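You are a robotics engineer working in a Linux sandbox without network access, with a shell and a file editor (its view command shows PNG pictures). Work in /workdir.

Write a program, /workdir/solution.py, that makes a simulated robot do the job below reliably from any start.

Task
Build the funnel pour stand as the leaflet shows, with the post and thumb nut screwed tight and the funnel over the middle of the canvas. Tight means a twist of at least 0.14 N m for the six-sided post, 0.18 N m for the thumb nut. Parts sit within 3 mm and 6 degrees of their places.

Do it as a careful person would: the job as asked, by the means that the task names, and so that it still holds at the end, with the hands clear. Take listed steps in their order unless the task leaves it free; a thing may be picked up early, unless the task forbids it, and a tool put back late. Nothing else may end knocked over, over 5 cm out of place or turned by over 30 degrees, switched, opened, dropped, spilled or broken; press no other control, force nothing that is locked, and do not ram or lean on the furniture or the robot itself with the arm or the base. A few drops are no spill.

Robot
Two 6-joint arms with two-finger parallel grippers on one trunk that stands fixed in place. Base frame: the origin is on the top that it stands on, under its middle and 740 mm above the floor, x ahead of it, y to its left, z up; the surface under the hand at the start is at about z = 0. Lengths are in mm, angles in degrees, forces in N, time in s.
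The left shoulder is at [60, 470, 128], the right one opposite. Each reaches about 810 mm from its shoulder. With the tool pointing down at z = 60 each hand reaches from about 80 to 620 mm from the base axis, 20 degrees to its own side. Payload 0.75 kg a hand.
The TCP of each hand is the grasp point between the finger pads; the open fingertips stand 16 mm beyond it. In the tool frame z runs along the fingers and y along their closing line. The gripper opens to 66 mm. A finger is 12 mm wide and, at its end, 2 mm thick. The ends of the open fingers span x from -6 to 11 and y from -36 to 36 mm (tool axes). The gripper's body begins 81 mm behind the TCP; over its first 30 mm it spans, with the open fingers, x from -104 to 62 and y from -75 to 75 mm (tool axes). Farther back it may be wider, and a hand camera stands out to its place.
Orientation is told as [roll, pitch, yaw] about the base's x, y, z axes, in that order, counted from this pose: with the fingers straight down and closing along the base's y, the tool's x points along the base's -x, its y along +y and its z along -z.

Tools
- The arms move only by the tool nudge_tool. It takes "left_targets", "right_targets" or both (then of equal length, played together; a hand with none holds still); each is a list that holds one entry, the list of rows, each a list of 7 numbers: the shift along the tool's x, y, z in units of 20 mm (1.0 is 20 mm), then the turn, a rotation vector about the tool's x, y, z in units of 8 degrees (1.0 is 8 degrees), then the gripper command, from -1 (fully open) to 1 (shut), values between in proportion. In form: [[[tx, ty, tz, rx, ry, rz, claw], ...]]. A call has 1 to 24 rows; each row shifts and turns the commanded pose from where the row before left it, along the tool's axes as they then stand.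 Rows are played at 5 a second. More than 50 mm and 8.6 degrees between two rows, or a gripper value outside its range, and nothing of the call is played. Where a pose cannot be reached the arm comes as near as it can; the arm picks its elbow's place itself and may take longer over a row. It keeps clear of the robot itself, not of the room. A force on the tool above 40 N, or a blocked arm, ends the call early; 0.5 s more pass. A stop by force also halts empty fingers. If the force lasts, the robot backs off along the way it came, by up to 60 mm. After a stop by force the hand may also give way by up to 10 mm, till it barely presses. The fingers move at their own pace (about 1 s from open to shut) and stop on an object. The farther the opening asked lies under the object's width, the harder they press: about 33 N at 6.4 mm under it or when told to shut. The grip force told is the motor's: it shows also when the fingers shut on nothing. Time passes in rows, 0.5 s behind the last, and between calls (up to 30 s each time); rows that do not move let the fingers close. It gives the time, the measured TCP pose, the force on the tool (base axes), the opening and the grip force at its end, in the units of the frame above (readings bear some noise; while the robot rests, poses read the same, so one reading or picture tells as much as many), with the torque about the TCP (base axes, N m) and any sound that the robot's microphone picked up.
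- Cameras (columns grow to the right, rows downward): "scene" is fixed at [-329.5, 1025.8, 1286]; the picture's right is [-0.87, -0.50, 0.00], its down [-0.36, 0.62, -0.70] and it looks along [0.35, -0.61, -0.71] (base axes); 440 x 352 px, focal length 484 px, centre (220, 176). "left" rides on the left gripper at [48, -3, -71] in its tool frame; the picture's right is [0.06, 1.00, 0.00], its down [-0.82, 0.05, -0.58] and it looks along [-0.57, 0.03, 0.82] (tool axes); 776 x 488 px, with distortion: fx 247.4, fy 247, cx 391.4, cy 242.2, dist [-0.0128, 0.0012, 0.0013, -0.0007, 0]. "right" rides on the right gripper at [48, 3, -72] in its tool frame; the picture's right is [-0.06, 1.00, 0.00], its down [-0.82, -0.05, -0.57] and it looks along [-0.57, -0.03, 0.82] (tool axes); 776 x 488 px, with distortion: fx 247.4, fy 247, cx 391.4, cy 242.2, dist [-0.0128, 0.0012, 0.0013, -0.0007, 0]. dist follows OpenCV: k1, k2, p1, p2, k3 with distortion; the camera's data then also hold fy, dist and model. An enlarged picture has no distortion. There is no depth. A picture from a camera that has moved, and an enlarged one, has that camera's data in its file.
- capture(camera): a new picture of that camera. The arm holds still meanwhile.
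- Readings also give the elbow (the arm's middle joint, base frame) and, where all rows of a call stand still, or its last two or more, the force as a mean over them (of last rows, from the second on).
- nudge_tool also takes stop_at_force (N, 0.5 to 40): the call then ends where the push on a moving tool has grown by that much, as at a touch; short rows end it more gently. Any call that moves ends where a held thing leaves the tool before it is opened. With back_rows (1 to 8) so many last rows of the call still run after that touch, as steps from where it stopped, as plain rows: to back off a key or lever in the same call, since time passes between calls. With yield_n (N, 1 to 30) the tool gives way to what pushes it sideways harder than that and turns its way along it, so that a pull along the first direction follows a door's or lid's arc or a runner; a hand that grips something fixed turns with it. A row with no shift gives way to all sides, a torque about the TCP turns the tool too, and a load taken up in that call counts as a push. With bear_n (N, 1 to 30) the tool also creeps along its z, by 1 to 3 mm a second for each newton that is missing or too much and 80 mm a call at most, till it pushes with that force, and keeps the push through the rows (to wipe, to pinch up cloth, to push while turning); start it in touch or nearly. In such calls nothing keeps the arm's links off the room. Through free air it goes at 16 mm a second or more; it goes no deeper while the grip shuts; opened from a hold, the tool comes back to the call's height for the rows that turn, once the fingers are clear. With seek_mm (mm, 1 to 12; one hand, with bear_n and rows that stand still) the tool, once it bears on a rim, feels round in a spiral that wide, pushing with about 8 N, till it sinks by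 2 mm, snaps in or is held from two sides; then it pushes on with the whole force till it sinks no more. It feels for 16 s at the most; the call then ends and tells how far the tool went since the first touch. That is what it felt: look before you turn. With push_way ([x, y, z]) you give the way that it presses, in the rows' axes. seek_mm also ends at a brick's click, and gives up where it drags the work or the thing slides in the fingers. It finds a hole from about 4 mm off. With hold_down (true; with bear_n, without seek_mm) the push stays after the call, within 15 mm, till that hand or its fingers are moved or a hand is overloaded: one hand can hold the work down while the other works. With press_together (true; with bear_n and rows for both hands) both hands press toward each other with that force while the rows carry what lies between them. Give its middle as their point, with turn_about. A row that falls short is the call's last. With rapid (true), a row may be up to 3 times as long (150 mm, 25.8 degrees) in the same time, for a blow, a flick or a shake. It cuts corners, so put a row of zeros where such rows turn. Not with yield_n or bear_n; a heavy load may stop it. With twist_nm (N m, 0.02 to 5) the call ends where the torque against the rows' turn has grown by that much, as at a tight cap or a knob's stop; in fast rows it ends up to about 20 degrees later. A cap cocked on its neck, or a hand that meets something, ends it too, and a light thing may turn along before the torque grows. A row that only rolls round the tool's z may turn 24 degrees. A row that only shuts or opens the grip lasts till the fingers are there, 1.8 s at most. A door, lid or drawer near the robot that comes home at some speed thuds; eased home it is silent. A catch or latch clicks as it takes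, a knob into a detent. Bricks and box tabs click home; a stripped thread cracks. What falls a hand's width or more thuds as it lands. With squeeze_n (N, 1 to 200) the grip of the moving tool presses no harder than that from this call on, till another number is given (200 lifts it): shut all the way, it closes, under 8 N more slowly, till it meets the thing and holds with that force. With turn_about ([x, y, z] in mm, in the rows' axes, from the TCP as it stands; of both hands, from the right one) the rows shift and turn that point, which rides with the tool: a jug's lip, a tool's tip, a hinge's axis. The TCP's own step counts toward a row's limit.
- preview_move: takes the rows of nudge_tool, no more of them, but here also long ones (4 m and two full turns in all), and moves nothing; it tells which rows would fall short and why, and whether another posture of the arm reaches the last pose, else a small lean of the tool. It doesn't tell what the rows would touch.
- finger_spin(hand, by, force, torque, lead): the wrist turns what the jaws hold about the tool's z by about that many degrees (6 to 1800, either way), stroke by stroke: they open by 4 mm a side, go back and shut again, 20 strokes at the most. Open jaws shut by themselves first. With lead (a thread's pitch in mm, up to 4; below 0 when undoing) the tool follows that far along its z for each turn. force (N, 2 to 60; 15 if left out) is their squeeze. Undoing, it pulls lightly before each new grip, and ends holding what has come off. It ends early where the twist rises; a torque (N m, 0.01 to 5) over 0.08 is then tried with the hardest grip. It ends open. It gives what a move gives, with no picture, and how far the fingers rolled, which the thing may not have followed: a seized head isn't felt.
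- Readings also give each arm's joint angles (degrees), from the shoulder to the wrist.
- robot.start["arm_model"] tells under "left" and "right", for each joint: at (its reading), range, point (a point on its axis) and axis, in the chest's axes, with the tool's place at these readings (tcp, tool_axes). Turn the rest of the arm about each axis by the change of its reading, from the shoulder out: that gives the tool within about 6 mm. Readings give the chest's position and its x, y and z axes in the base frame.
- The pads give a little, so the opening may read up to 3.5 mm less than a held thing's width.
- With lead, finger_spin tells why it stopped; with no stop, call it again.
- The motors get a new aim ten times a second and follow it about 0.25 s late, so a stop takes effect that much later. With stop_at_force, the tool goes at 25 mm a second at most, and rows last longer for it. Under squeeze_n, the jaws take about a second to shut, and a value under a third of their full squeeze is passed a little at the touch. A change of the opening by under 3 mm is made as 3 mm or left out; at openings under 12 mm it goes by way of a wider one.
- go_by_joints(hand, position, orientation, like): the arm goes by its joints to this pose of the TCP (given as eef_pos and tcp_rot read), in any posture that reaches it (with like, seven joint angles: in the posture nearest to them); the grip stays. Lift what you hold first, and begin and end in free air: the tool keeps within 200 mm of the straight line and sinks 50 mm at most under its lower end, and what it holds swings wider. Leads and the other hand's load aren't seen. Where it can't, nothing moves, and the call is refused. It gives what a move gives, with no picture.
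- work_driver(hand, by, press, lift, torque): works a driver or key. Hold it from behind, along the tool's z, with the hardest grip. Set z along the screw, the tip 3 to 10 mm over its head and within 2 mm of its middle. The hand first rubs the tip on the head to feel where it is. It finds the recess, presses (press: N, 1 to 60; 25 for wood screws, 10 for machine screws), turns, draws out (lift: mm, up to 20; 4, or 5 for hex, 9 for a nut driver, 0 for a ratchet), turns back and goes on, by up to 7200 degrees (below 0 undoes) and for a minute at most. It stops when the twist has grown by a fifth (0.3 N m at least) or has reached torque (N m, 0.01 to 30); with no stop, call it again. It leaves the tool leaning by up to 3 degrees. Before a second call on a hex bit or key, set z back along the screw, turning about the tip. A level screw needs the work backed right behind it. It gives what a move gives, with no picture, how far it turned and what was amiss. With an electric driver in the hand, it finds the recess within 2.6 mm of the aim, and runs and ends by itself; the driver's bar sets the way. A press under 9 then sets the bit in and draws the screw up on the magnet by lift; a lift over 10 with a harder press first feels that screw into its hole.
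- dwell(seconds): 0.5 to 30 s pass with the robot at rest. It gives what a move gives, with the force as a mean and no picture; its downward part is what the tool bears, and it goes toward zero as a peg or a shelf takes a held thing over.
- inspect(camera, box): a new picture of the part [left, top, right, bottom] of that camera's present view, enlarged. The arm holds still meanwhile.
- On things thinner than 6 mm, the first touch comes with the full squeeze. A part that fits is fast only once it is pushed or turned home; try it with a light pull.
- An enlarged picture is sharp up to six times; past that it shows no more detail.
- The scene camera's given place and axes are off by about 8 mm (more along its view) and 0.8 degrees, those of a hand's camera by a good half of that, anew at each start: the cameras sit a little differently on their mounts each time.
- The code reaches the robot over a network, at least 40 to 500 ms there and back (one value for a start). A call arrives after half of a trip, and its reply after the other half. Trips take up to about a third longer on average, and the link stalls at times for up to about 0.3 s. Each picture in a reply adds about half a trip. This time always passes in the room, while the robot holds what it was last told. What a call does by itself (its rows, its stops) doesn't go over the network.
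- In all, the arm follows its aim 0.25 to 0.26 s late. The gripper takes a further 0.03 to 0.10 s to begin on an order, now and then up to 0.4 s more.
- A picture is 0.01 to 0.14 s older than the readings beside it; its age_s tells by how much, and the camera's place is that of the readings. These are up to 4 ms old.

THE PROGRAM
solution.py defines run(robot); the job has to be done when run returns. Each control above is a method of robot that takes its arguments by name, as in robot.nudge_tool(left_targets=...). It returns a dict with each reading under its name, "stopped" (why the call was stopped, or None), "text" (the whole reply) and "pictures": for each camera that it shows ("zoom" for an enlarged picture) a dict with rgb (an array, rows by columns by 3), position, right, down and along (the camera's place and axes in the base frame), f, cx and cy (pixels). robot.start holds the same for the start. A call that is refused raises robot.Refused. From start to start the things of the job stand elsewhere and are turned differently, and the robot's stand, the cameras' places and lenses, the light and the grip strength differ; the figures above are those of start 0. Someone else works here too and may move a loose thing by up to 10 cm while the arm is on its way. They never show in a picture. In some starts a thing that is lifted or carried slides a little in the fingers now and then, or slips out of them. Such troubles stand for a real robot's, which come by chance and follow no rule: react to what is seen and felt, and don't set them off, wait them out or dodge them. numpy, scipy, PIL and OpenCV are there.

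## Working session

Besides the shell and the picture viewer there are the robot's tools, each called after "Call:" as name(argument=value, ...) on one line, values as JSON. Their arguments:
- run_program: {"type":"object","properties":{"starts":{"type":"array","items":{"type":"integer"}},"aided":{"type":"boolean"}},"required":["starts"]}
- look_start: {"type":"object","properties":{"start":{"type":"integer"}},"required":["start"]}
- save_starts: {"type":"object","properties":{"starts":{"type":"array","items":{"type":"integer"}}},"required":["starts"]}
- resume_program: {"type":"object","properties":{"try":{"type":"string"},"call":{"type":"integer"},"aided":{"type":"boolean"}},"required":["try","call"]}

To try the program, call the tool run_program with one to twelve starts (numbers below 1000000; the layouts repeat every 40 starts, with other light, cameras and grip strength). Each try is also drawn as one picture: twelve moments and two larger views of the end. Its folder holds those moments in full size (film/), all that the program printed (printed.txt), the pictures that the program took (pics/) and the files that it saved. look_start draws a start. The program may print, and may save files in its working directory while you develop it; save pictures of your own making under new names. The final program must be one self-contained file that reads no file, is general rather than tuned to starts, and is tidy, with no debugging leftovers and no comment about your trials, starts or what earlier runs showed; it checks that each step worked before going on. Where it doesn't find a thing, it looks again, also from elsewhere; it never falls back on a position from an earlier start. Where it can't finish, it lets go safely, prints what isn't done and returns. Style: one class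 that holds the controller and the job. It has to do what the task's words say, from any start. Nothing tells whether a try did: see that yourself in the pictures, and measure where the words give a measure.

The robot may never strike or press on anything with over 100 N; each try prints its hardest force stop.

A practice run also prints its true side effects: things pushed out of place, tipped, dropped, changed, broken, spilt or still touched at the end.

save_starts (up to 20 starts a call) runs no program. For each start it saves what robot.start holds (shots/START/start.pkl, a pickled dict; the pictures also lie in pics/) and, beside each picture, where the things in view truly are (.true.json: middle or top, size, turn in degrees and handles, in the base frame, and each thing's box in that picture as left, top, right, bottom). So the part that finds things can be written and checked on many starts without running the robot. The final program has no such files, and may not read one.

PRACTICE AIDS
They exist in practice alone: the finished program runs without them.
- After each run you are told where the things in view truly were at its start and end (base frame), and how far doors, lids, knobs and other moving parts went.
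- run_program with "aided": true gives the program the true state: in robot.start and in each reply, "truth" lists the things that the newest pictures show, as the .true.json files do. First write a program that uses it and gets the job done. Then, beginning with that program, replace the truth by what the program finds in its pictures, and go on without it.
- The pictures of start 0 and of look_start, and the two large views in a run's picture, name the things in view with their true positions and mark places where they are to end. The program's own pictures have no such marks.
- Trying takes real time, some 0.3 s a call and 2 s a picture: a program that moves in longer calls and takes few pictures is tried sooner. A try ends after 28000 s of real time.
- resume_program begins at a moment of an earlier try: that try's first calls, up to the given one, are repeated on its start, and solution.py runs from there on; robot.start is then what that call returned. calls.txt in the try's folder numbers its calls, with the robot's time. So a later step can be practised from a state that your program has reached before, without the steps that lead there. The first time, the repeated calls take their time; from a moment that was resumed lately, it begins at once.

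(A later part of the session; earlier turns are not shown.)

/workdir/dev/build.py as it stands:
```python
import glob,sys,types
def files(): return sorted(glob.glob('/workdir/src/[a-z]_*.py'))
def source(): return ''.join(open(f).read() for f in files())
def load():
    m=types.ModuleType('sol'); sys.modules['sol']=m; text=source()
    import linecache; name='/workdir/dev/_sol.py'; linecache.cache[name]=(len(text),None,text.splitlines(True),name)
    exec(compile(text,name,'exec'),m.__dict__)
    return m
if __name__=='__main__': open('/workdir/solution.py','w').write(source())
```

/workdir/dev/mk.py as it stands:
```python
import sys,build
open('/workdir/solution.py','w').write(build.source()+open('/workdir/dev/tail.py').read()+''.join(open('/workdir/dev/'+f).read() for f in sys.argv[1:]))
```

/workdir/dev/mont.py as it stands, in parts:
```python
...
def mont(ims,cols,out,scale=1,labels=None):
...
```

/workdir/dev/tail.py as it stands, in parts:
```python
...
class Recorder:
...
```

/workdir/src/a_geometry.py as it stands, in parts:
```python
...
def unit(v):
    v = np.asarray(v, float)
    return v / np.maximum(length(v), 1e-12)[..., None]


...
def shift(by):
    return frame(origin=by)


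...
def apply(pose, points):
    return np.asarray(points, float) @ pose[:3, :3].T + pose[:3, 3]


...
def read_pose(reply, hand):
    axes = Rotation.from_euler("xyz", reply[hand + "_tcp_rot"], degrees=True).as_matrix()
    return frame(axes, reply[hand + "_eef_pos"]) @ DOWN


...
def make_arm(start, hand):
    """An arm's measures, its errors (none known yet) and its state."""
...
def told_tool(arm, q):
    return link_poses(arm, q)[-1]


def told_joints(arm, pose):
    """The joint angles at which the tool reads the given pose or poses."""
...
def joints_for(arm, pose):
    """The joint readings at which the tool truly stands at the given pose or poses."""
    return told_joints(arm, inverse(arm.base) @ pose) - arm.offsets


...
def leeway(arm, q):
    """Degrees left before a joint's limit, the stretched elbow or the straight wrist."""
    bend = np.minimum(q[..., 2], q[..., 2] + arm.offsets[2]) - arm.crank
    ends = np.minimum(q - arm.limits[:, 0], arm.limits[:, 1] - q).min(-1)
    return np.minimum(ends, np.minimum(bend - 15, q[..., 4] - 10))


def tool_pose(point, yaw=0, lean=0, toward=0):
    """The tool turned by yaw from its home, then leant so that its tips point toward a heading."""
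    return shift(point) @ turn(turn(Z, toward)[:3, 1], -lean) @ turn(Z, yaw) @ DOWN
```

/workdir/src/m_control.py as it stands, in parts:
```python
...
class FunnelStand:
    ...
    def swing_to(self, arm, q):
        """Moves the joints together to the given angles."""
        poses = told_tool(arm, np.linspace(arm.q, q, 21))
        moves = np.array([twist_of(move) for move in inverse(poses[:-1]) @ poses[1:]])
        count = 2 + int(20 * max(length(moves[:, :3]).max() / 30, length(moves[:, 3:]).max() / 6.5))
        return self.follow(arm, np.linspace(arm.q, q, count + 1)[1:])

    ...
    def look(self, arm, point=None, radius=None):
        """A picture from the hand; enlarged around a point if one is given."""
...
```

```bash
cd /workdir; cat dev/M.py dev/t11.py dev/t8.py dev/truth.py dev/p10.py dev/p8.py dev/pics.py dev/mont.py; ls shots/0 shots/0/pics; python3 - <<'E'
import json,glob
f=sorted(glob.glob('/workdir/shots/0/**/*.true.json',recursive=True)); print(f)
print(open(f[0]).read()[:3500])
E
```

```text
from S import *
def views(run,cal):
    D=pickle.load(open(f'../runs/{run}/log.pkl','rb')); C=pickle.load(open(cal+'.cal','rb')); arms={}
    for h in C:
        a=arms[h]=make_arm(D['start'],h); a.offsets,a.base,a.mount,a.told_mount=C[h]
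    V=[]
    for l in D['log']:
        v=make_view(l['pic'],arms[l['cam']],l['r']); v.zoom=l['box'] is not None; v.tag=l['tag']; V.append(v)
    return V
def fit(t,V,reaches,spread,colour=None,blockers=()):
    start=t.pose.copy(); drift=np.zeros(6); spread=np.array(spread,float)
    for reach in reaches:
        F=shift(t.pose[:3,3]); A=[];b=[];w=[]
        for v in V:
            l=outline(v,t,blockers); z=v.focus[0]/247; o,c=edge_offsets(v,l,reach*z,colour)
            A.append(l.wrench@twists(F)/z); b.append(o/z); w.append(c)
        A=np.vstack(A);b=np.concatenate(b);w=np.concatenate(w)
        d,cov=robust_step(A,b,w,reach/4,drift,spread); drift+=d; t.pose=F@motion(d)@inverse(F)@t.pose
    return np.median(abs(b[w>.5])),(w>.5).mean()
def fitdims(make,dims,t,V,spread,reaches=(2,1.5,1,1,1),blockers=(),ds=1.0):
    names=list(dims); x=np.array([dims[k] for k in names],float); x0=x.copy(); drift=np.zeros(6)
    for reach in reaches:
        t.shape=make(**dict(zip(names,x))); F=shift(t.pose[:3,3]); A=[];b=[];w=[]
        alt=[Record(shape=make(**dict(zip(names,x+0.05*e))),pose=t.pose) for e in np.eye(len(x))]
        for v in V:
            l=outline(v,t,blockers)
            if len(l.pixels)<5: continue
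            z=v.focus[0]/247; o,c=edge_offsets(v,l,reach*z); cols=[]
            for a in alt:
                m=outline(v,a,blockers,0.3); d,j=cKDTree(m.pixels).query(l.pixels); cols.append(np.where(d<0.6,dot(m.pixels[j]-l.pixels,l.normals)/0.05,0))
            A.append(np.c_[l.wrench@twists(F),np.array(cols).T]/z); b.append(o/z); w.append(c*(z**2 if z>1.2 else 0.3))
        A=np.vstack(A);b=np.concatenate(b);w=np.concatenate(w)
        d,cov=robust_step(A,b,w*.05,reach/4,np.r_[drift,x-x0],np.r_[spread,[ds]*len(x)]); drift+=d[:6]; x+=d[6:]; t.pose=F@motion(d[:6])@inverse(F)@t.pose
    t.shape=make(**dict(zip(names,x)))
    print(t.name,' '.join(f'{k}={a:.2f}±{s:.2f}' for k,a,s in zip(names,x,np.sqrt(np.diag(cov))[6:])),'res %.2f'%np.median(abs(b[w>.1])),t.pose[:3,3])
from S import *
from scipy.optimize import least_squares
np.set_printoptions(precision=2,suppress=True,linewidth=200)
def reference(run):
    D=pickle.load(open(f'../runs/{run}/log.pkl','rb')); B=pickle.load(open(run+'.ba','rb')); arms={}; V=[]
    for h in ('left','right'):
        a=arms[h]=make_arm(D['start'],h)
        vs=[(make_view(l['pic'],a,l['r']),T,c) for l,T,c in zip(D['log'],B['T'],B['covs']) if l['cam']==h]
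        V+=[v for v,T,c in vs]
        def res(x):
            a.offsets=x[:6]; a.base=shift(a.shoulder)@motion(x[6:12])@shift(-a.shoulder); a.mount=a.told_mount@motion(x[12:]); r=[]
            for v,T,c in vs:
                place_view(v); v.ref=T
                if c is not None: r.append(c@twist_of(inverse(v.pose)@T))
            return np.r_[np.concatenate(r),x/np.r_[[3]*6,[5]*3,[.5]*3,[5,5,10],[.5]*3]]
        o=least_squares(res,np.zeros(18),loss='soft_l1'); res(o.x); print(h,o.x,o.cost/len(vs))
    return arms,V,B
if __name__=='__main__':
    for run in ('007_start39','007_start2'):
        arms,V,B=reference(run)
        Lm=B['Lm']; m=(abs(Lm[:,0]-305)<100)&(abs(Lm[:,1]-10)<100); print('pan floor',np.median(Lm[m,2]),m.sum())
        pickle.dump({h:(a.offsets,a.base,a.mount,a.told_mount) for h,a in arms.items()},open(run+'.cal','wb'))
    ims=[]
    for v in (V[20],V[60]):
        im=(255*(v.rgb/255.)**0.5).astype(np.uint8)
        for f in finger_things(v.tool,v.gap):
            P,_,_=visible_edges(f.shape,apply(inverse(f.pose),v.eye),0.5)
            for u in project(v,apply(f.pose,P)): cv2.circle(im,tuple(np.round(u).astype(int).tolist()),0,(0,255,0),-1)
        ims.append(im)
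    mont(ims,1,'../pics/a.png',1.5)
from truth import *
import numpy as np
for s in range(40):
    t=truth(s); g=lambda n:t.get(n,[None])[0]
    def f(x,yaw=False):
        if x is None: return '-'
        c=x['centre']; return '%d,%d,%d'%tuple(c)+('/%d'%x['yaw'] if yaw else '')+('T%d'%x['tilt'] if x['tilt'] else '')
    print(s,'P',f(g('drip pan'),1),'FB',f(g('funnel board'),1),'RB',f(g('riser board'),1),'|arm',f(g('ring arm'),1),'sl',f(g('spacer sleeve')),'nut',f(g('thumb nut')),'fun',f(g('pouring funnel')),'div',f(g('funnel divider')),'|R',' '.join(f(x) for x in t.get('canvas riser',[]) if x['tilt'] or x['centre'][2]!=21))
import json
def truth(s):
    d={}
    for c in ['scene','left','right']:
        t=json.load(open(f'/workdir/shots/{s}/pics/000_{c}.true.json'))
        for x in t['things']:
            d[(x['name'],tuple(x.get('centre',[])))]=x
    o={}
    for k in sorted(d): o.setdefault(k[0],[]).append(d[k])
    return o
def run(robot):
    J, kw = resumed(robot, '017_start39', '023_start39/c'); L, R = J.arms; R.play *= 0; R.held = None
    P = kw['P']; ring = kw['ring']
    # turn the ring arm back while the nut is tight
    C = apply(ring.pose, [105, 0, 0]); J.set_gap(R, 66); T = tool_pose(C + 18 * Z, 0)
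    J.swing_to(R, joints_for(R, shift(50 * Z) @ T)); J.settle(R, shift(15 * Z) @ T, 1); J.glide(R, T); J.set_gap(R, 0, 15); status(J, R, 'ring held', T)
    T = turn_about(P, Z, 4.7) @ T
    for k in range(4): J.glide(R, T, stride=2, touching=False); status(J, R, 'moved', T)
    J.glide(R, R.tool); J.set_gap(R, 66); J.glide(R, shift(50 * Z) @ R.tool)
    v = J.look(R); fit(ring, [v], [9, 8, 6, 4, 3, 2, 1, 1], [.5, .5, .5, .5, .5, 5]); log('ring', ring.pose[:3, 3], '%.2f' % heading(-ring.pose[:3, 0]))
    t = thing('funnel', [426.6, -141.8, 6.15], 0, turn(Z, 68) @ turn(Y, 66))
    go(J, R, tool_pose([420, -110, 120], 20)); v = J.look(R, apply(t.pose, t.shape.middle), 60); log(fit(t, [v], [6, 5, 4, 3, 2, 1, 1], [3, 3, 1, 5, 5, 5]), t.pose[:3, 2])
    def grasp(t):
        h = heading(t.pose[:3, 2]); return tool_pose(apply(t.pose, [0, 0, 68]), h, 33, h + 180)
    pick(J, R, t, grasp, 66, 20); J.glide(R, shift(70 * Z) @ R.tool); assert R.gap > 40; inhand(J, R)
    C = apply(ring.pose, [105, 0, 8]); G = upright(R, C - 50 * Z, 40, 33, 40); log(G[:3, 2], joints_for(R, G))
    go(J, R, shift(65 * Z) @ G, 240); J.look(R, C, 60); inhand(J, R); G = upright(R, C - 50 * Z, 40, 33, 40)
    J.settle(R, shift(35 * Z) @ G, 1)
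    for h in (20, 13, 5, -2): J.glide(R, shift(h * Z) @ G, stride=4, touching=h < 10); status(J, R, 'down %d' % h, G)
    drop(J, R, 66, 50); fun = t
    v = J.look(R, C, 60); log('funnel', fit(t, [v], [4, 3, 2, 1, 1], [2, 2, 2, 3, 3, .1]), t.pose[:3, 3], t.pose[:3, 2], C)
    t = thing('divider', [288.3, -224.7, 6], -119)
    pick(J, R, t, lambda t: tool_pose(t.pose[:3, 3] + 44 * Z, 10), 30, 200); J.glide(R, shift(60 * Z) @ R.tool); assert R.gap > 5; inhand(J, R)
    C = apply(fun.pose, [0, 0, 53]); G = upright(R, C, 40, spin=-90); go(J, R, shift(35 * Z) @ G, 240); J.look(R, C + 20 * Z, 50)
    lower(J, R, G, 21)
    for h in (8, 2, -3): J.glide(R, shift(h * Z) @ G, stride=4, touching=h < 10); status(J, R, 'down %d' % h, G)
    drop(J, R, 34, 40); v = J.look(R, C + 20 * Z, 50); log('divider', fit(t, [v], [4, 3, 2, 1, 1], [2, 2, 2, 3, 3, 5]), t.pose[:3, 3], t.pose[:3, 2], C)
def run(robot):
    J, kw = resumed(robot, '017_start39', '020_start39/b'); L, R = J.arms; R.play *= 0; R.held = None; R.claw = 0
    P = kw['P']; ring = kw['ring']
    t = thing('nut', [187.3, -231.5, 4.5], 5, turn(Y, -29))
    go(J, R, tool_pose([180, -234, 70], 0)); v = J.look(R, t.pose[:3, 3], 35); log(fit(t, [v], [6, 5, 4, 3, 2, 1, 1], [3, 3, 1, 5, 5, 15]), t.pose[:3, 2])
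    pick(J, R, t, lambda t: shift(t.pose[:3, 3]) @ swing(Z, t.pose[:3, 2]) @ tool_pose(19 * Z, 0), 44, 200); J.look(R, t.pose[:3, 3], 35); J.glide(R, shift(60 * Z) @ R.tool); assert R.gap > 20; inhand(J, R)
    G = upright(R, P + 138 * Z, 190); go(J, R, shift(30 * Z) @ G, 215); J.look(R, P + 150 * Z, 40); assert R.gap > 20
    lower(J, R, G, 13); J.glide(R, shift(-4 * Z) @ R.tool, touching=True); status(J, R, 'pushed', G); save(J, 'b', P=P, ring=ring, G=G)
    for k in range(12):
        d = stroke(J, R, 270, twist_nm=0.25); status(J, R, 'turned %.0f' % d, G); R.play *= 0
        if d < 250: break
        J.set_gap(R, 38); stroke(J, R, -d); J.settle(R, shift(2 * Z) @ G, 1); J.set_gap(R, 0); status(J, R, ' shut', G)
    for k in range(10):
        rep = J.send(R, [np.r_[0, 0, 0, 0, 0, 3]] + [np.zeros(6)] * 3); log('turned %.1f' % R.q[5], rep['right_wrist_torque'], 'gap', R.gap)
    J.set_gap(R, 40); R.held = None; J.glide(R, shift(30 * Z) @ R.tool); J.swing_to(R, joints_for(R, tool_pose(P + [-40, 0, 200], 0))); t = ring
    v = J.look(R); log('ring', fit(t, [v], [8, 6, 4, 3, 2, 1, 1], [1, 1, 1, 1, 1, 9]), t.pose[:3, 3], heading(t.pose[:3, 0])); save(J, 'c', P=P, ring=ring)
import sys,glob,cv2,numpy as np,os
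from mont import mont
d=glob.glob('/workdir/runs/%s*'%sys.argv[1])[0]; fs=[f for f in sorted(glob.glob(d+'/pics/*.png')) if not os.path.basename(f).startswith('000')]
lo=int(sys.argv[2]) if len(sys.argv)>2 else 0; hi=int(sys.argv[3]) if len(sys.argv)>3 else 9999; W=int(sys.argv[4]) if len(sys.argv)>4 else 400
fs=[f for f in fs if lo<=int(os.path.basename(f).split('_')[0])<=hi]
def rd(f):
    im=cv2.imread(f)[...,::-1]; im=(255*(im/255.)**.75).astype(np.uint8); s=min(W/im.shape[1],W*.75/im.shape[0]); return cv2.resize(im,None,fx=s,fy=s,interpolation=cv2.INTER_AREA)
mont([rd(f) for f in fs],min(len(fs),1600//W),'/workdir/pics/a.png',labels=[os.path.basename(f)[:-4] for f in fs])
import cv2,numpy as np,pickle,sys
def mont(ims,cols,out,scale=1,labels=None):
    h=max(i.shape[0] for i in ims); w=max(i.shape[1] for i in ims)
    rows=(len(ims)+cols-1)//cols
    M=np.zeros((rows*h,cols*w,3),np.uint8)
    for k,i in enumerate(ims):
        i=np.ascontiguousarray(i).copy()
        if labels: cv2.putText(i,str(labels[k]),(3,16),0,0.55,(255,0,255),1,cv2.LINE_AA)
        M[k//cols*h:k//cols*h+i.shape[0],k%cols*w:k%cols*w+i.shape[1]]=i
    if scale!=1: M=cv2.resize(M,None,fx=scale,fy=scale,interpolation=cv2.INTER_AREA)
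    cv2.imwrite(out,M[...,::-1])
shots/0:
pics
start.pkl

shots/0/pics:
000_left.json
000_left.png
000_left.true.json
000_right.json
000_right.png
000_right.true.json
000_scene.json
000_scene.png
000_scene.true.json
['/workdir/shots/0/pics/000_left.true.json', '/workdir/shots/0/pics/000_right.true.json', '/workdir/shots/0/pics/000_scene.true.json']
{"time_s": 0.0, "things": [{"name": "drip pan", "centre": [212.0, 6.0, 11.0], "size": [220.0, 220.0, 22.0], "yaw": -179.0, "tilt": 0, "foot_top_z": [0.0, 22.0], "box": [136, -7, 373, 124]}, {"name": "canvas riser", "centre": [376.0, 340.0, 21.0], "size": [28.0, 28.0, 30.0], "yaw": 59.0, "tilt": 0, "foot_top_z": [6.0, 36.0], "box": [524, 165, 556, 191]}, {"name": "canvas riser", "centre": [341.0, 199.0, 21.0], "size": [28.0, 28.0, 30.0], "yaw": -122.0, "tilt": 0, "foot_top_z": [6.0, 36.0], "box": [425, 132, 450, 158]}, {"name": "canvas riser", "centre": [411.0, 261.0, 21.0], "size": [28.0, 28.0, 30.0], "yaw": -42.0, "tilt": 0, "foot_top_z": [6.0, 36.0], "box": [462, 188, 487, 214]}, {"name": "canvas riser", "centre": [231.0, 174.0, 21.0], "size": [28.0, 28.0, 30.0], "yaw": -126.0, "tilt": 0, "foot_top_z": [6.0, 36.0], "box": [413, 9, 443, 48]}, {"name": "small canvas", "centre": [274.0, 267.0, 49.0], "size": [150.0, 100.0, 16.0], "yaw": -90.0, "tilt": 0, "foot_top_z": [41.0, 57.0], "box": [437, 10, 627, 143]}, {"name": "spacer sleeve", "centre": [428.0, -219.0, 31.0], "size": [20.0, 20.0, 50.0], "yaw": 15.0, "tilt": 0, "foot_top_z": [6.0, 56.0], "box": [88, 196, 140, 219]}, {"name": "ring arm", "centre": [284.0, -293.0, 16.0], "size": [56.0, 145.0, 20.0], "yaw": 175.0, "tilt": 0, "foot_top_z": [6.0, 26.0], "box": [-3, 44, 74, 107]}, {"name": "pouring funnel", "centre": [411.0, -123.0, 23.0], "size": [56.0, 56.0, 74.0], "yaw": -41.0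, "tilt": 72, "foot_top_z": [-26.0, 71.0], "box": [160, 174, 229, 221]}, {"name": "funnel divider", "centre": [273.0, -154.0, 28.0], "size": [47.0, 47.0, 43.0], "yaw": -146.0, "tilt": 0, "foot_top_z": [6.0, 49.0], "box": [72, 37, 144, 88]}, {"name": "six-sided post", "centre": [405.0, -335.0, 82.0], "size": [24.0, 24.0, 151.0], "yaw": 90.0, "tilt": 0, "foot_top_z": [6.0, 157.0], "box": [-4, 169, 47, 200]}, {"name": "thumb nut", "centre": [193.0, -189.0, 14.0], "size": [30.0, 30.0, 15.0], "yaw": -64.0, "tilt": 0, "foot_top_z": [6.0, 21.0]}, {"name": "funnel board", "centre": [315.0, -255.0, 31.0], "size": [220.0, 250.0, 62.0], "yaw": -90.0, "tilt": 0, "foot_top_z": [0.0, 62.0], "box": [-4, -6, 183, 208]}, {"name": "riser board", "centre": [314.0, 267.0, 21.0], "size": [220.0, 250.0, 41.0], "yaw": -90.0, "tilt": 0, "foot_top_z": [0.0, 41.0], "box": [399, -7, 637, 219]}, {"name": "funnel stand leaflet", "centre": [575.0, -2.0, 133.0], "size": [420.0, 193.0, 265.0], "yaw": -91.0, "tilt": 0, "foot_top_z": [0.0, 265.0], "box": [43, 226, 446, 494]}, {"name": "red painting t-shirt", "centre": [256.0, -529.0, 35.0], "corners": [[171.0, -580.0, 59.0], [254.0, -626.0, 31.0], [379.0, -511.0, 5.0], [286.0, -414.0, 3.0]], "top_z": 103.0, "own_corners": [[197.0, -553.0, 1.0], [247.0, -506.0, 1.0], [362.0, -539.0, 1.0], [281.0, -568.0, 1.0]], "lies_open": 0.17, "neck": [272.0, -550.0, 77.0]}]}
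```

View /workdir/start0/pics/000_scene.png

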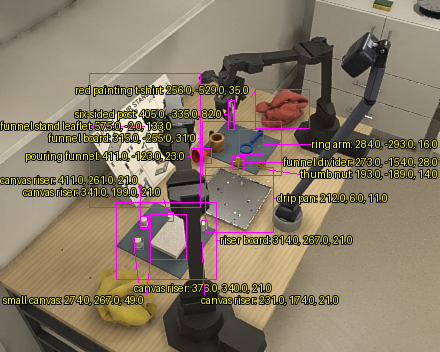

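View /workdir/start0/pics/000_right.png

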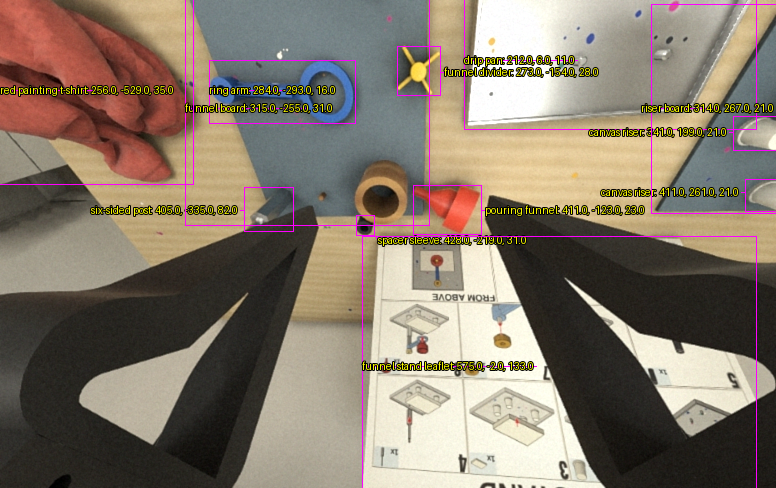

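```bash
cd /workdir/dev; python3 t8.py; ls ../runs; ls ../pics
```

```text
0 P 212,6,11/-179 FB 315,-255,31/-90 RB 314,267,21/-90 |arm 284,-293,16/175 sl 428,-219,31 nut 193,-189,14 fun 411,-123,23T72 div 273,-154,28 |R 
1 P 355,10,11/-90 FB 365,-255,31/-90 RB 365,275,21/-90 |arm 335,-300,16/-90 sl 458,-123,17T69 nut 242,-204,14 fun 484,-233,43 div 379,-182,28 |R 259,136,12T94 320,158,19T24
2 P 305,10,11/-90 FB 315,-255,31/-90 RB 315,275,21/-90 |arm 285,-300,16/-90 sl 435,-288,31 nut 211,-240,14 fun 431,-154,43 div 330,-164,28 |R 331,141,12T94
3 P 335,10,11/-94 FB 315,-255,31/-90 RB 342,275,21/-92 |arm 305,-343,16/-83 sl 352,-173,31 nut 154,-287,8 fun 446,-153,23T72 div 348,-258,28 |R 
4 P 276,8,11/89 FB 322,-257,31/-94 RB 312,292,21/-93 |arm 288,-300,16/-94 sl 349,-360,31 nut 138,-211,8 fun 408,-261,43 div 265,-180,28 |R 
5 P 334,-39,11/100 FB 365,-305,31/-90 RB 376,231,21/-97 |arm 336,-347,16/-65 sl 441,-316,31 nut 224,-231,8 fun 440,-245,49 div 306,-216,28 |R 
6 P 374,-48,11/-84 FB 365,-305,31/-90 RB 365,225,21/-90 |arm 338,-353,16/76 sl 515,-211,9T90 nut 193,-267,8 fun 440,-245,49 div 370,-219,28 |R 455,344,19T19
7 P 336,-84,11/-95 FB 315,-355,31/-90 RB 315,175,21/-90 |arm 313,-421,16/-153 sl 322,-299,31 nut 142,-313,8 fun 451,-319,22T73 div - |R 378,293,19T21
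8 P 350,-27,11/177 FB 315,-305,31/-90 RB 308,224,21/-87 |arm 340,-384,16/-2 sl 479,-260,9T90 nut 151,-273,8 fun 332,-229,43 div 246,-220,28 |R 
9 P 355,10,11/-90 FB 365,-255,31/-90 RB 358,274,21/-86 |arm 340,-313,16/-102 sl 530,-352,9T90 nut 234,-193,11T40 fun 428,-133,29T61 div 355,-195,28 |R 407,159,19T20
10 P 382,69,11/-92 FB 351,-213,31/-97 RB 365,325,21/-90 |arm 331,-284,16/-107 sl 431,-85,9T90 nut 241,-183,14 fun 485,-121,43 div 279,-113,28 |R 
11 P 306,15,11/-97 FB 365,-255,31/-90 RB 373,281,21/-84 |arm 346,-323,16/-149 sl 521,-332,9T90 nut 198,-229,8 fun 497,-228,37 div 372,-165,28 |R 
12 P 308,-37,11/99 FB 365,-305,31/-90 RB 365,225,21/-90 |arm 331,-395,16/-113 sl 517,-340,9T90 nut 284,-290,14 fun 440,-245,49 div 360,-297,28 |R 
13 P 319,18,11/95 FB 315,-255,31/-90 RB 315,275,21/-90 |arm 285,-300,16/-90 sl 375,-154,31 nut 206,-242,14 fun 155,-178,20T67 div 284,-205,28 |R 
14 P 349,12,11/-90 FB 365,-255,31/-90 RB 369,275,21/-93 |arm 380,-334,16/-1 sl 454,-261,31 nut 187,-192,8 fun 470,-130,23T73 div 329,-189,28 |R 379,155,19T20
15 P 301,17,11/-93 FB 315,-255,31/-90 RB 315,275,21/-90 |arm 285,-300,16/-90 sl 468,-313,9T90 nut 202,-240,14 fun 390,-195,49 div 203,-137,26T19 |R 404,406,15
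16 P 224,5,11/82 FB 315,-255,31/-90 RB 315,275,21/-90 |arm 285,-300,16/-90 sl 337,-212,31 nut 149,-275,8 fun 390,-195,49 div 272,-206,28 |R 
17 P 231,-54,11/-84 FB 315,-305,31/-90 RB 319,221,21/-86 |arm 295,-336,16/-96 sl 417,-346,31 nut 224,-256,14 fun 454,-234,22T74 div 285,-257,28 |R 
18 P 230,9,11/13 FB 315,-255,31/-90 RB 315,275,21/-90 |arm 275,-322,16/-54 sl 466,-283,25 nut 184,-217,11T41 fun 386,-110,20T67 div 305,-195,28 |R 
19 P 374,46,11/-178 FB 365,-205,31/-90 RB 373,330,21/-90 |arm 335,-250,16/-90 sl 416,-304,31 nut 200,-219,8 fun 440,-145,49 div 289,-159,28 |R 
20 P 309,14,11/-96 FB 315,-255,31/-90 RB 315,275,21/-90 |arm 287,-295,16/81 sl 475,-250,9T90 nut 137,-191,8 fun 390,-195,49 div 302,-147,28 |R 413,411,15
21 P 332,-48,11/-84 FB 315,-305,31/-90 RB 324,216,21/-90 |arm 277,-362,16/-174 sl 437,-339,31 nut 173,-272,8 fun 390,-245,49 div 299,-215,28 |R 
22 P 293,-42,11/-88 FB 315,-305,31/-90 RB 324,225,21/-85 |arm 285,-350,16/-90 sl 484,-400,9T90 nut 146,-278,8 fun 456,-271,22T73 div 334,-252,28 |R 350,109,19T21
23 P 349,61,11/-90 FB 365,-205,31/-90 RB 365,325,21/-90 |arm 335,-250,16/-90 sl 385,-72,17T70 nut 192,-244,8 fun 492,-109,22T74 div 335,-150,28 |R 
24 P 241,55,11/-106 FB 365,-205,31/-90 RB 365,325,21/-90 |arm 335,-250,16/-90 sl 515,-107,14T79 nut 275,-130,14 fun 498,-203,37 div 355,-145,28 |R 446,461,12T94
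25 P 360,2,11/-91 FB 368,-260,31/-90 RB 371,291,21/-96 |arm 337,-305,16/-90 sl 458,-285,31 nut 195,-186,8 fun 443,-200,49 div 359,-159,28 |R 352,157,12T94
26 P 319,-51,11/8 FB 312,-315,31/-88 RB 316,210,21/-87 |arm 283,-362,16/-88 sl 402,-337,31 nut 195,-253,14 fun 384,-253,49 div 299,-256,28 |R 
27 P 380,-34,11/-92 FB 365,-305,31/-90 RB 365,225,21/-90 |arm 335,-350,16/-90 sl 488,-334,31 nut 186,-326,8 fun 440,-245,49 div 260,-186,26T12 |R 436,106,19T19 461,363,15
28 P 385,-95,11/91 FB 365,-355,31/-90 RB 370,191,21/-85 |arm 335,-400,16/-90 sl 460,-353,31 nut 257,-339,14 fun 380,-281,43 div 273,-256,28 |R 399,74,19T20
29 P 335,-1,11/-8 FB 315,-255,31/-90 RB 313,282,21/-86 |arm 285,-300,16/-90 sl 464,-166,14T80 nut 229,-223,14 fun 390,-195,49 div 299,-175,28 |R 
30 P 352,70,11/-89 FB 365,-205,31/-90 RB 365,325,21/-90 |arm 335,-250,16/-90 sl 488,-217,31 nut 256,-140,14 fun 440,-145,49 div 341,-143,28 |R 
31 P 319,6,11/-83 FB 315,-255,31/-90 RB 313,279,21/-90 |arm 285,-300,16/-90 sl 349,-355,31 nut 136,-242,8 fun 437,-256,22T73 div 249,-222,28 |R 
32 P 296,-38,11/171 FB 315,-305,31/-90 RB 315,225,21/-90 |arm 285,-350,16/-90 sl 210,-203,31 nut 153,-313,8 fun 390,-245,49 div 247,-261,28 |R 
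33 P 367,-38,11/-91 FB 365,-305,31/-90 RB 365,225,21/-90 |arm 325,-359,16/-113 sl 467,-303,31 nut 250,-259,14 fun 388,-217,43 div 297,-199,28 |R 
34 P 355,10,11/-90 FB 365,-255,31/-90 RB 365,275,21/-90 |arm 335,-300,16/-90 sl 487,-284,31 nut 230,-215,8T3 fun 278,-157,43 div 352,-152,28 |R 282,157,19T22
35 P 360,29,11/-90 FB 315,-265,31/-91 RB 315,275,21/-90 |arm 283,-310,16/-91 sl 247,-239,31 nut 198,-199,14 fun 391,-207,49 div 297,-143,25T14 |R 
36 P 289,12,11/92 FB 315,-278,31/-89 RB 322,283,21/-93 |arm 285,-324,16/-89 sl 261,-217,31 nut 213,-212,14 fun 432,-164,22T73 div 331,-209,28 |R 
37 P 347,-55,11/-87 FB 359,-314,31/-95 RB 363,232,21/-87 |arm 324,-355,16/-95 sl 517,-236,9T90 nut 257,-278,14 fun 477,-339,43 div 365,-277,28 |R 
38 P 267,4,11/90 FB 315,-255,31/-90 RB 333,279,21/-90 |arm 275,-330,16/-173 sl 472,-258,9T90 nut 145,-222,8 fun 437,-156,43 div 297,-176,28 |R 408,414,12T94
39 P 305,10,11/-90 FB 315,-255,31/-90 RB 315,275,21/-90 |arm 285,-300,16/-90 sl 416,-262,31 nut 183,-232,11T29 fun 439,-111,20T66 div 288,-225,28 |R 
003_start0
004_start39
005_start39
006_start1
007_start2
007_start39
008_start5
009_start5
010_start5
011_start5
012_start39
012_start5
013_start39
014_start39
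015_start39
016_start39
016_start5
017_start39
018_start39
019_start39
020_start39
021_start39
022_start39
023_start39
024_start39
a.png
b.png
scenes.png
```

```bash
cd /workdir/dev; python3 - <<'E'
import cv2,numpy as np
from mont import mont
ims=[cv2.imread(f'../shots/{s}/pics/000_{c}.png')[...,::-1] for s in (1,5,12,18,24,29) for c in ('right','left')]
mont(ims,4,'../pics/a.png',0.55,labels=[f'{s}{c}' for s in (1,5,12,18,24,29) for c in 'rl'])
E
```

```text
(no output)
```

View /workdir/pics/a.png

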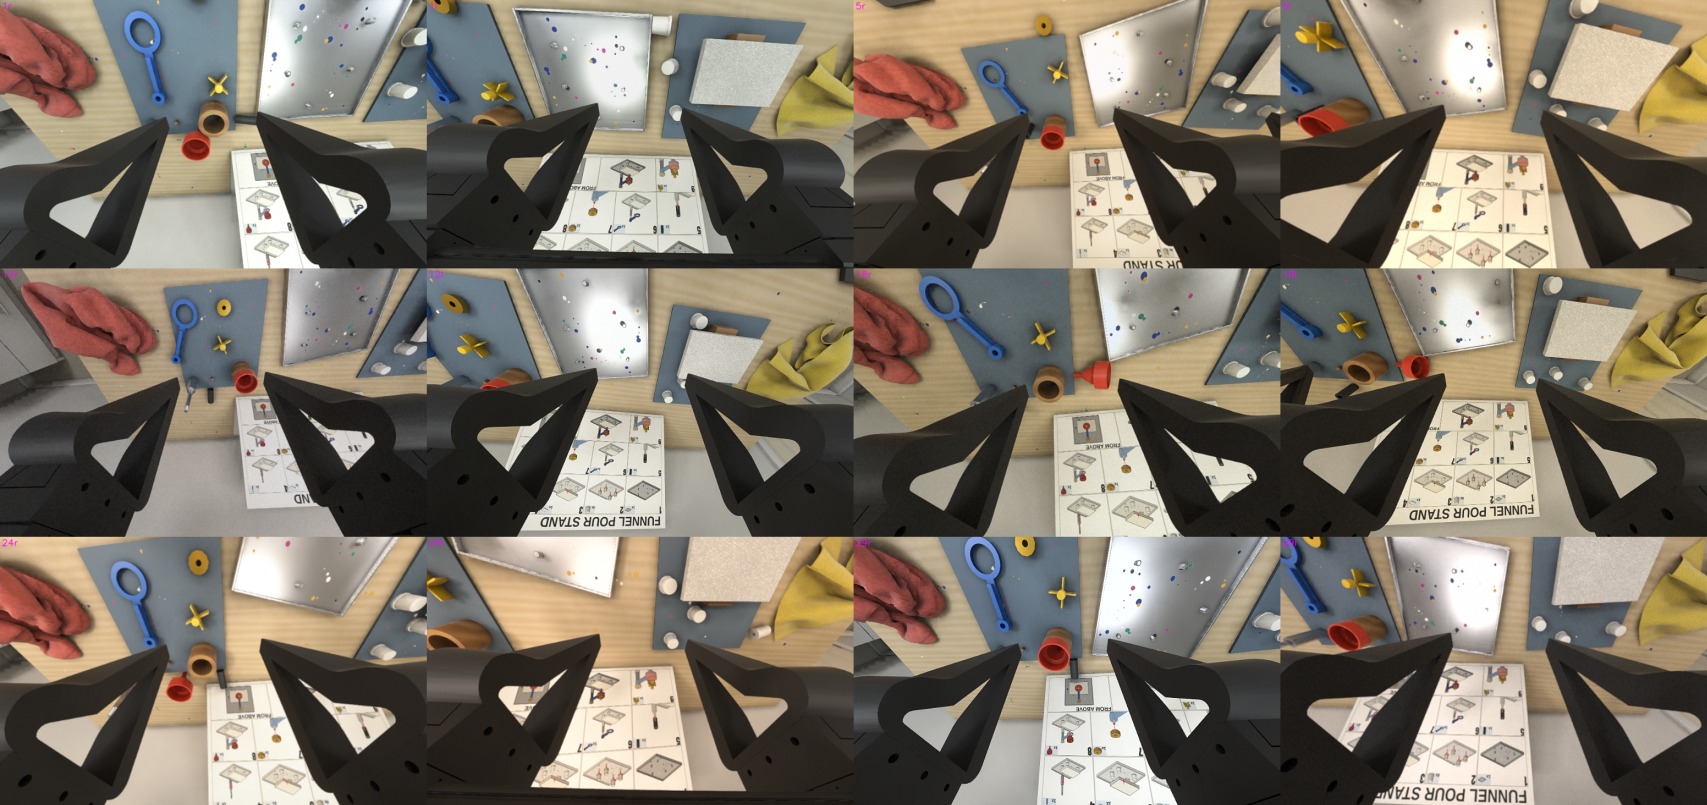

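```bash
cd /workdir/dev; cat > u1.py <<'E'
from S import *
st=pickle.load(open('../shots/39/start.pkl','rb'))
CLEAR=unit([-0.2,0,1])
def sight(arm, point, yaw, lean, distance):
    tool = tool_pose((0, 0, 0), yaw, lean, yaw)
    return shift(point - apply(tool, arm.mount[:3, 3] + distance * CLEAR)) @ tool
SURVEY=[(310,20,-10,5,340),(310,20,-130,0,340),(400,100,-60,15,340),(330,250,-100,15,350),(440,280,-10,20,360),(360,290,70,0,340),(250,270,110,-10,330),(220,250,10,-20,340),(330,270,0,0,420)]
for h in ('right','left'):
    a=make_arm(st,h); s=a.side; q0=told_joints(a,read_pose(st,h)); print(a.limits.T)
    for x,y,yaw,lean,d in SURVEY:
        T=sight(a,np.array([x,s*y,0]),s*yaw,lean,d); q=joints_for(a,T); P=told_tool(a,np.linspace(q0,q,20))[:,:3,3]; q0=q
        print(T[:3,3].round(),q.round(),'leeway %.0f minz %.0f maxx %.0f'%(leeway(a,q),P[:,2].min(),P[:,0].max()))
E
python3 u1.py; cat ../runs/024_start39/printed.txt | head -30; ls ../runs/024_start39
```

```text
[[-175. -104.    2. -175. -105. -175.]
 [ 175.   70.  178.  175.  126.  175.]]
[270. -29. 258.] [ 66.  28.  44.  -4. 105.  55.] leeway 18 minz 212 maxx 353
[323. -33. 261.] [ 59.  46.  11.   0. 123. -71.] leeway -15 minz 258 maxx 322
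[ 359. -175.  247.] [ 42.   2.  85.   5.  78. -18.] leeway 48 minz 247 maxx 366
[ 347. -338.  256.] [ 15. -10.  97.  15.  91. -84.] leeway 35 minz 247 maxx 365
[ 325. -302.  256.] [ 38. -20. 108. -10.  75.  29.] leeway 51 minz 251 maxx 347
[ 352. -273.  261.] [ 34.  -1.  85.  -0.  96. 104.] leeway 30 minz 256 maxx 352
[ 239. -295.  250.] [ 40. -26. 112.   5.  86. 150.] leeway 25 minz 250 maxx 352
[ 290. -264.  251.] [ 33.  -1.  89.  14. 106.  45.] leeway 20 minz 250 maxx 290
[ 296. -272.  339.] [ 40.  -6.  75.  -0. 111.  40.] leeway 15 minz 251 maxx 296
[[-175. -104.    2. -175. -105. -175.]
 [ 175.   70.  178.  175.  126.  175.]]
[269.  30. 259.] [-66.  28.  44.   4. 105. -55.] leeway 18 minz 209 maxx 347
[324.  33. 262.] [-59.  46.  11.  -0. 123.  71.] leeway -15 minz 259 maxx 322
[359. 176. 248.] [-42.   2.  85.  -5.  79.  18.] leeway 47 minz 248 maxx 366
[348. 339. 257.] [-15. -10.  97. -15.  92.  84.] leeway 34 minz 248 maxx 366
[324. 303. 257.] [-38. -20. 108.  10.  75. -29.] leeway 51 minz 252 maxx 348
[351. 273. 262.] [ -34.   -1.   85.    0.   96. -104.] leeway 30 minz 257 maxx 351
[238. 295. 251.] [ -41.  -26.  112.   -5.   86. -151.] leeway 24 minz 251 maxx 351
[290. 265. 253.] [-33.  -1.  89. -14. 107. -45.] leeway 19 minz 251 maxx 290
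[295. 273. 340.] [-40.  -6.  75.   0. 111. -40.] leeway 15 minz 253 maxx 296
Traceback (most recent call last):
  File "solution.py", line 665, in run
    pick(J, R, t, grasp, 66, 20); J.glide(R, shift(70 * Z) @ R.tool); assert R.gap > 40; inhand(J, R)
    ~~~~^^^^^^^^^^^^^^^^^^^^^^^^
  File "solution.py", line 617, in pick
    G = grasp(t); go(J, a, G @ shift(-hover * Z))
                  ~~^^^^^^^^^^^^^^^^^^^^^^^^^^^^^
  File "solution.py", line 611, in go
    q = joints_for(a, T); assert leeway(a, q) > 0, q
                                 ^^^^^^^^^^^^^^^^
AssertionError: [ 48.14  69.1   11.4  -10.51 130.23 -29.1 ]
calls.pkl
calls.txt
film
film.png
out.txt
pics
printed.txt
solution.py
```

```bash
cd /workdir/dev; cat > p11.py <<'E'
CLEAR=unit([-0.2,0,1])
def sight(arm, point, yaw, lean, distance):
    tool = tool_pose((0, 0, 0), yaw, lean, yaw)
    return shift(point - apply(tool, arm.mount[:3, 3] + distance * CLEAR)) @ tool
SURVEY=[(310,30,-10,5,340),(290,40,-120,20,350),(400,100,-60,15,340),(330,250,-100,15,350),(440,280,-10,20,360),(360,290,70,0,340),(250,270,110,-10,330),(220,250,10,-20,340),(330,270,0,0,420)]
def run(robot):
    J=FunnelStand(Recorder(robot)); L,R=J.arms
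    J.swing_to(L,joints_for(L,tool_pose([200,330,250])))
    for a in (R,L):
        s=a.side
        for x,y,yaw,lean,d in SURVEY:
            J.swing_to(a,joints_for(a,sight(a,np.array([x,s*y,0]),s*yaw,lean,d))); J.look(a)
        J.swing_to(a,joints_for(a,tool_pose([200,s*330,250])))
    print('t',J.reading['t'])
E
python3 mk.py p11.py
```

```text
(no output)
```

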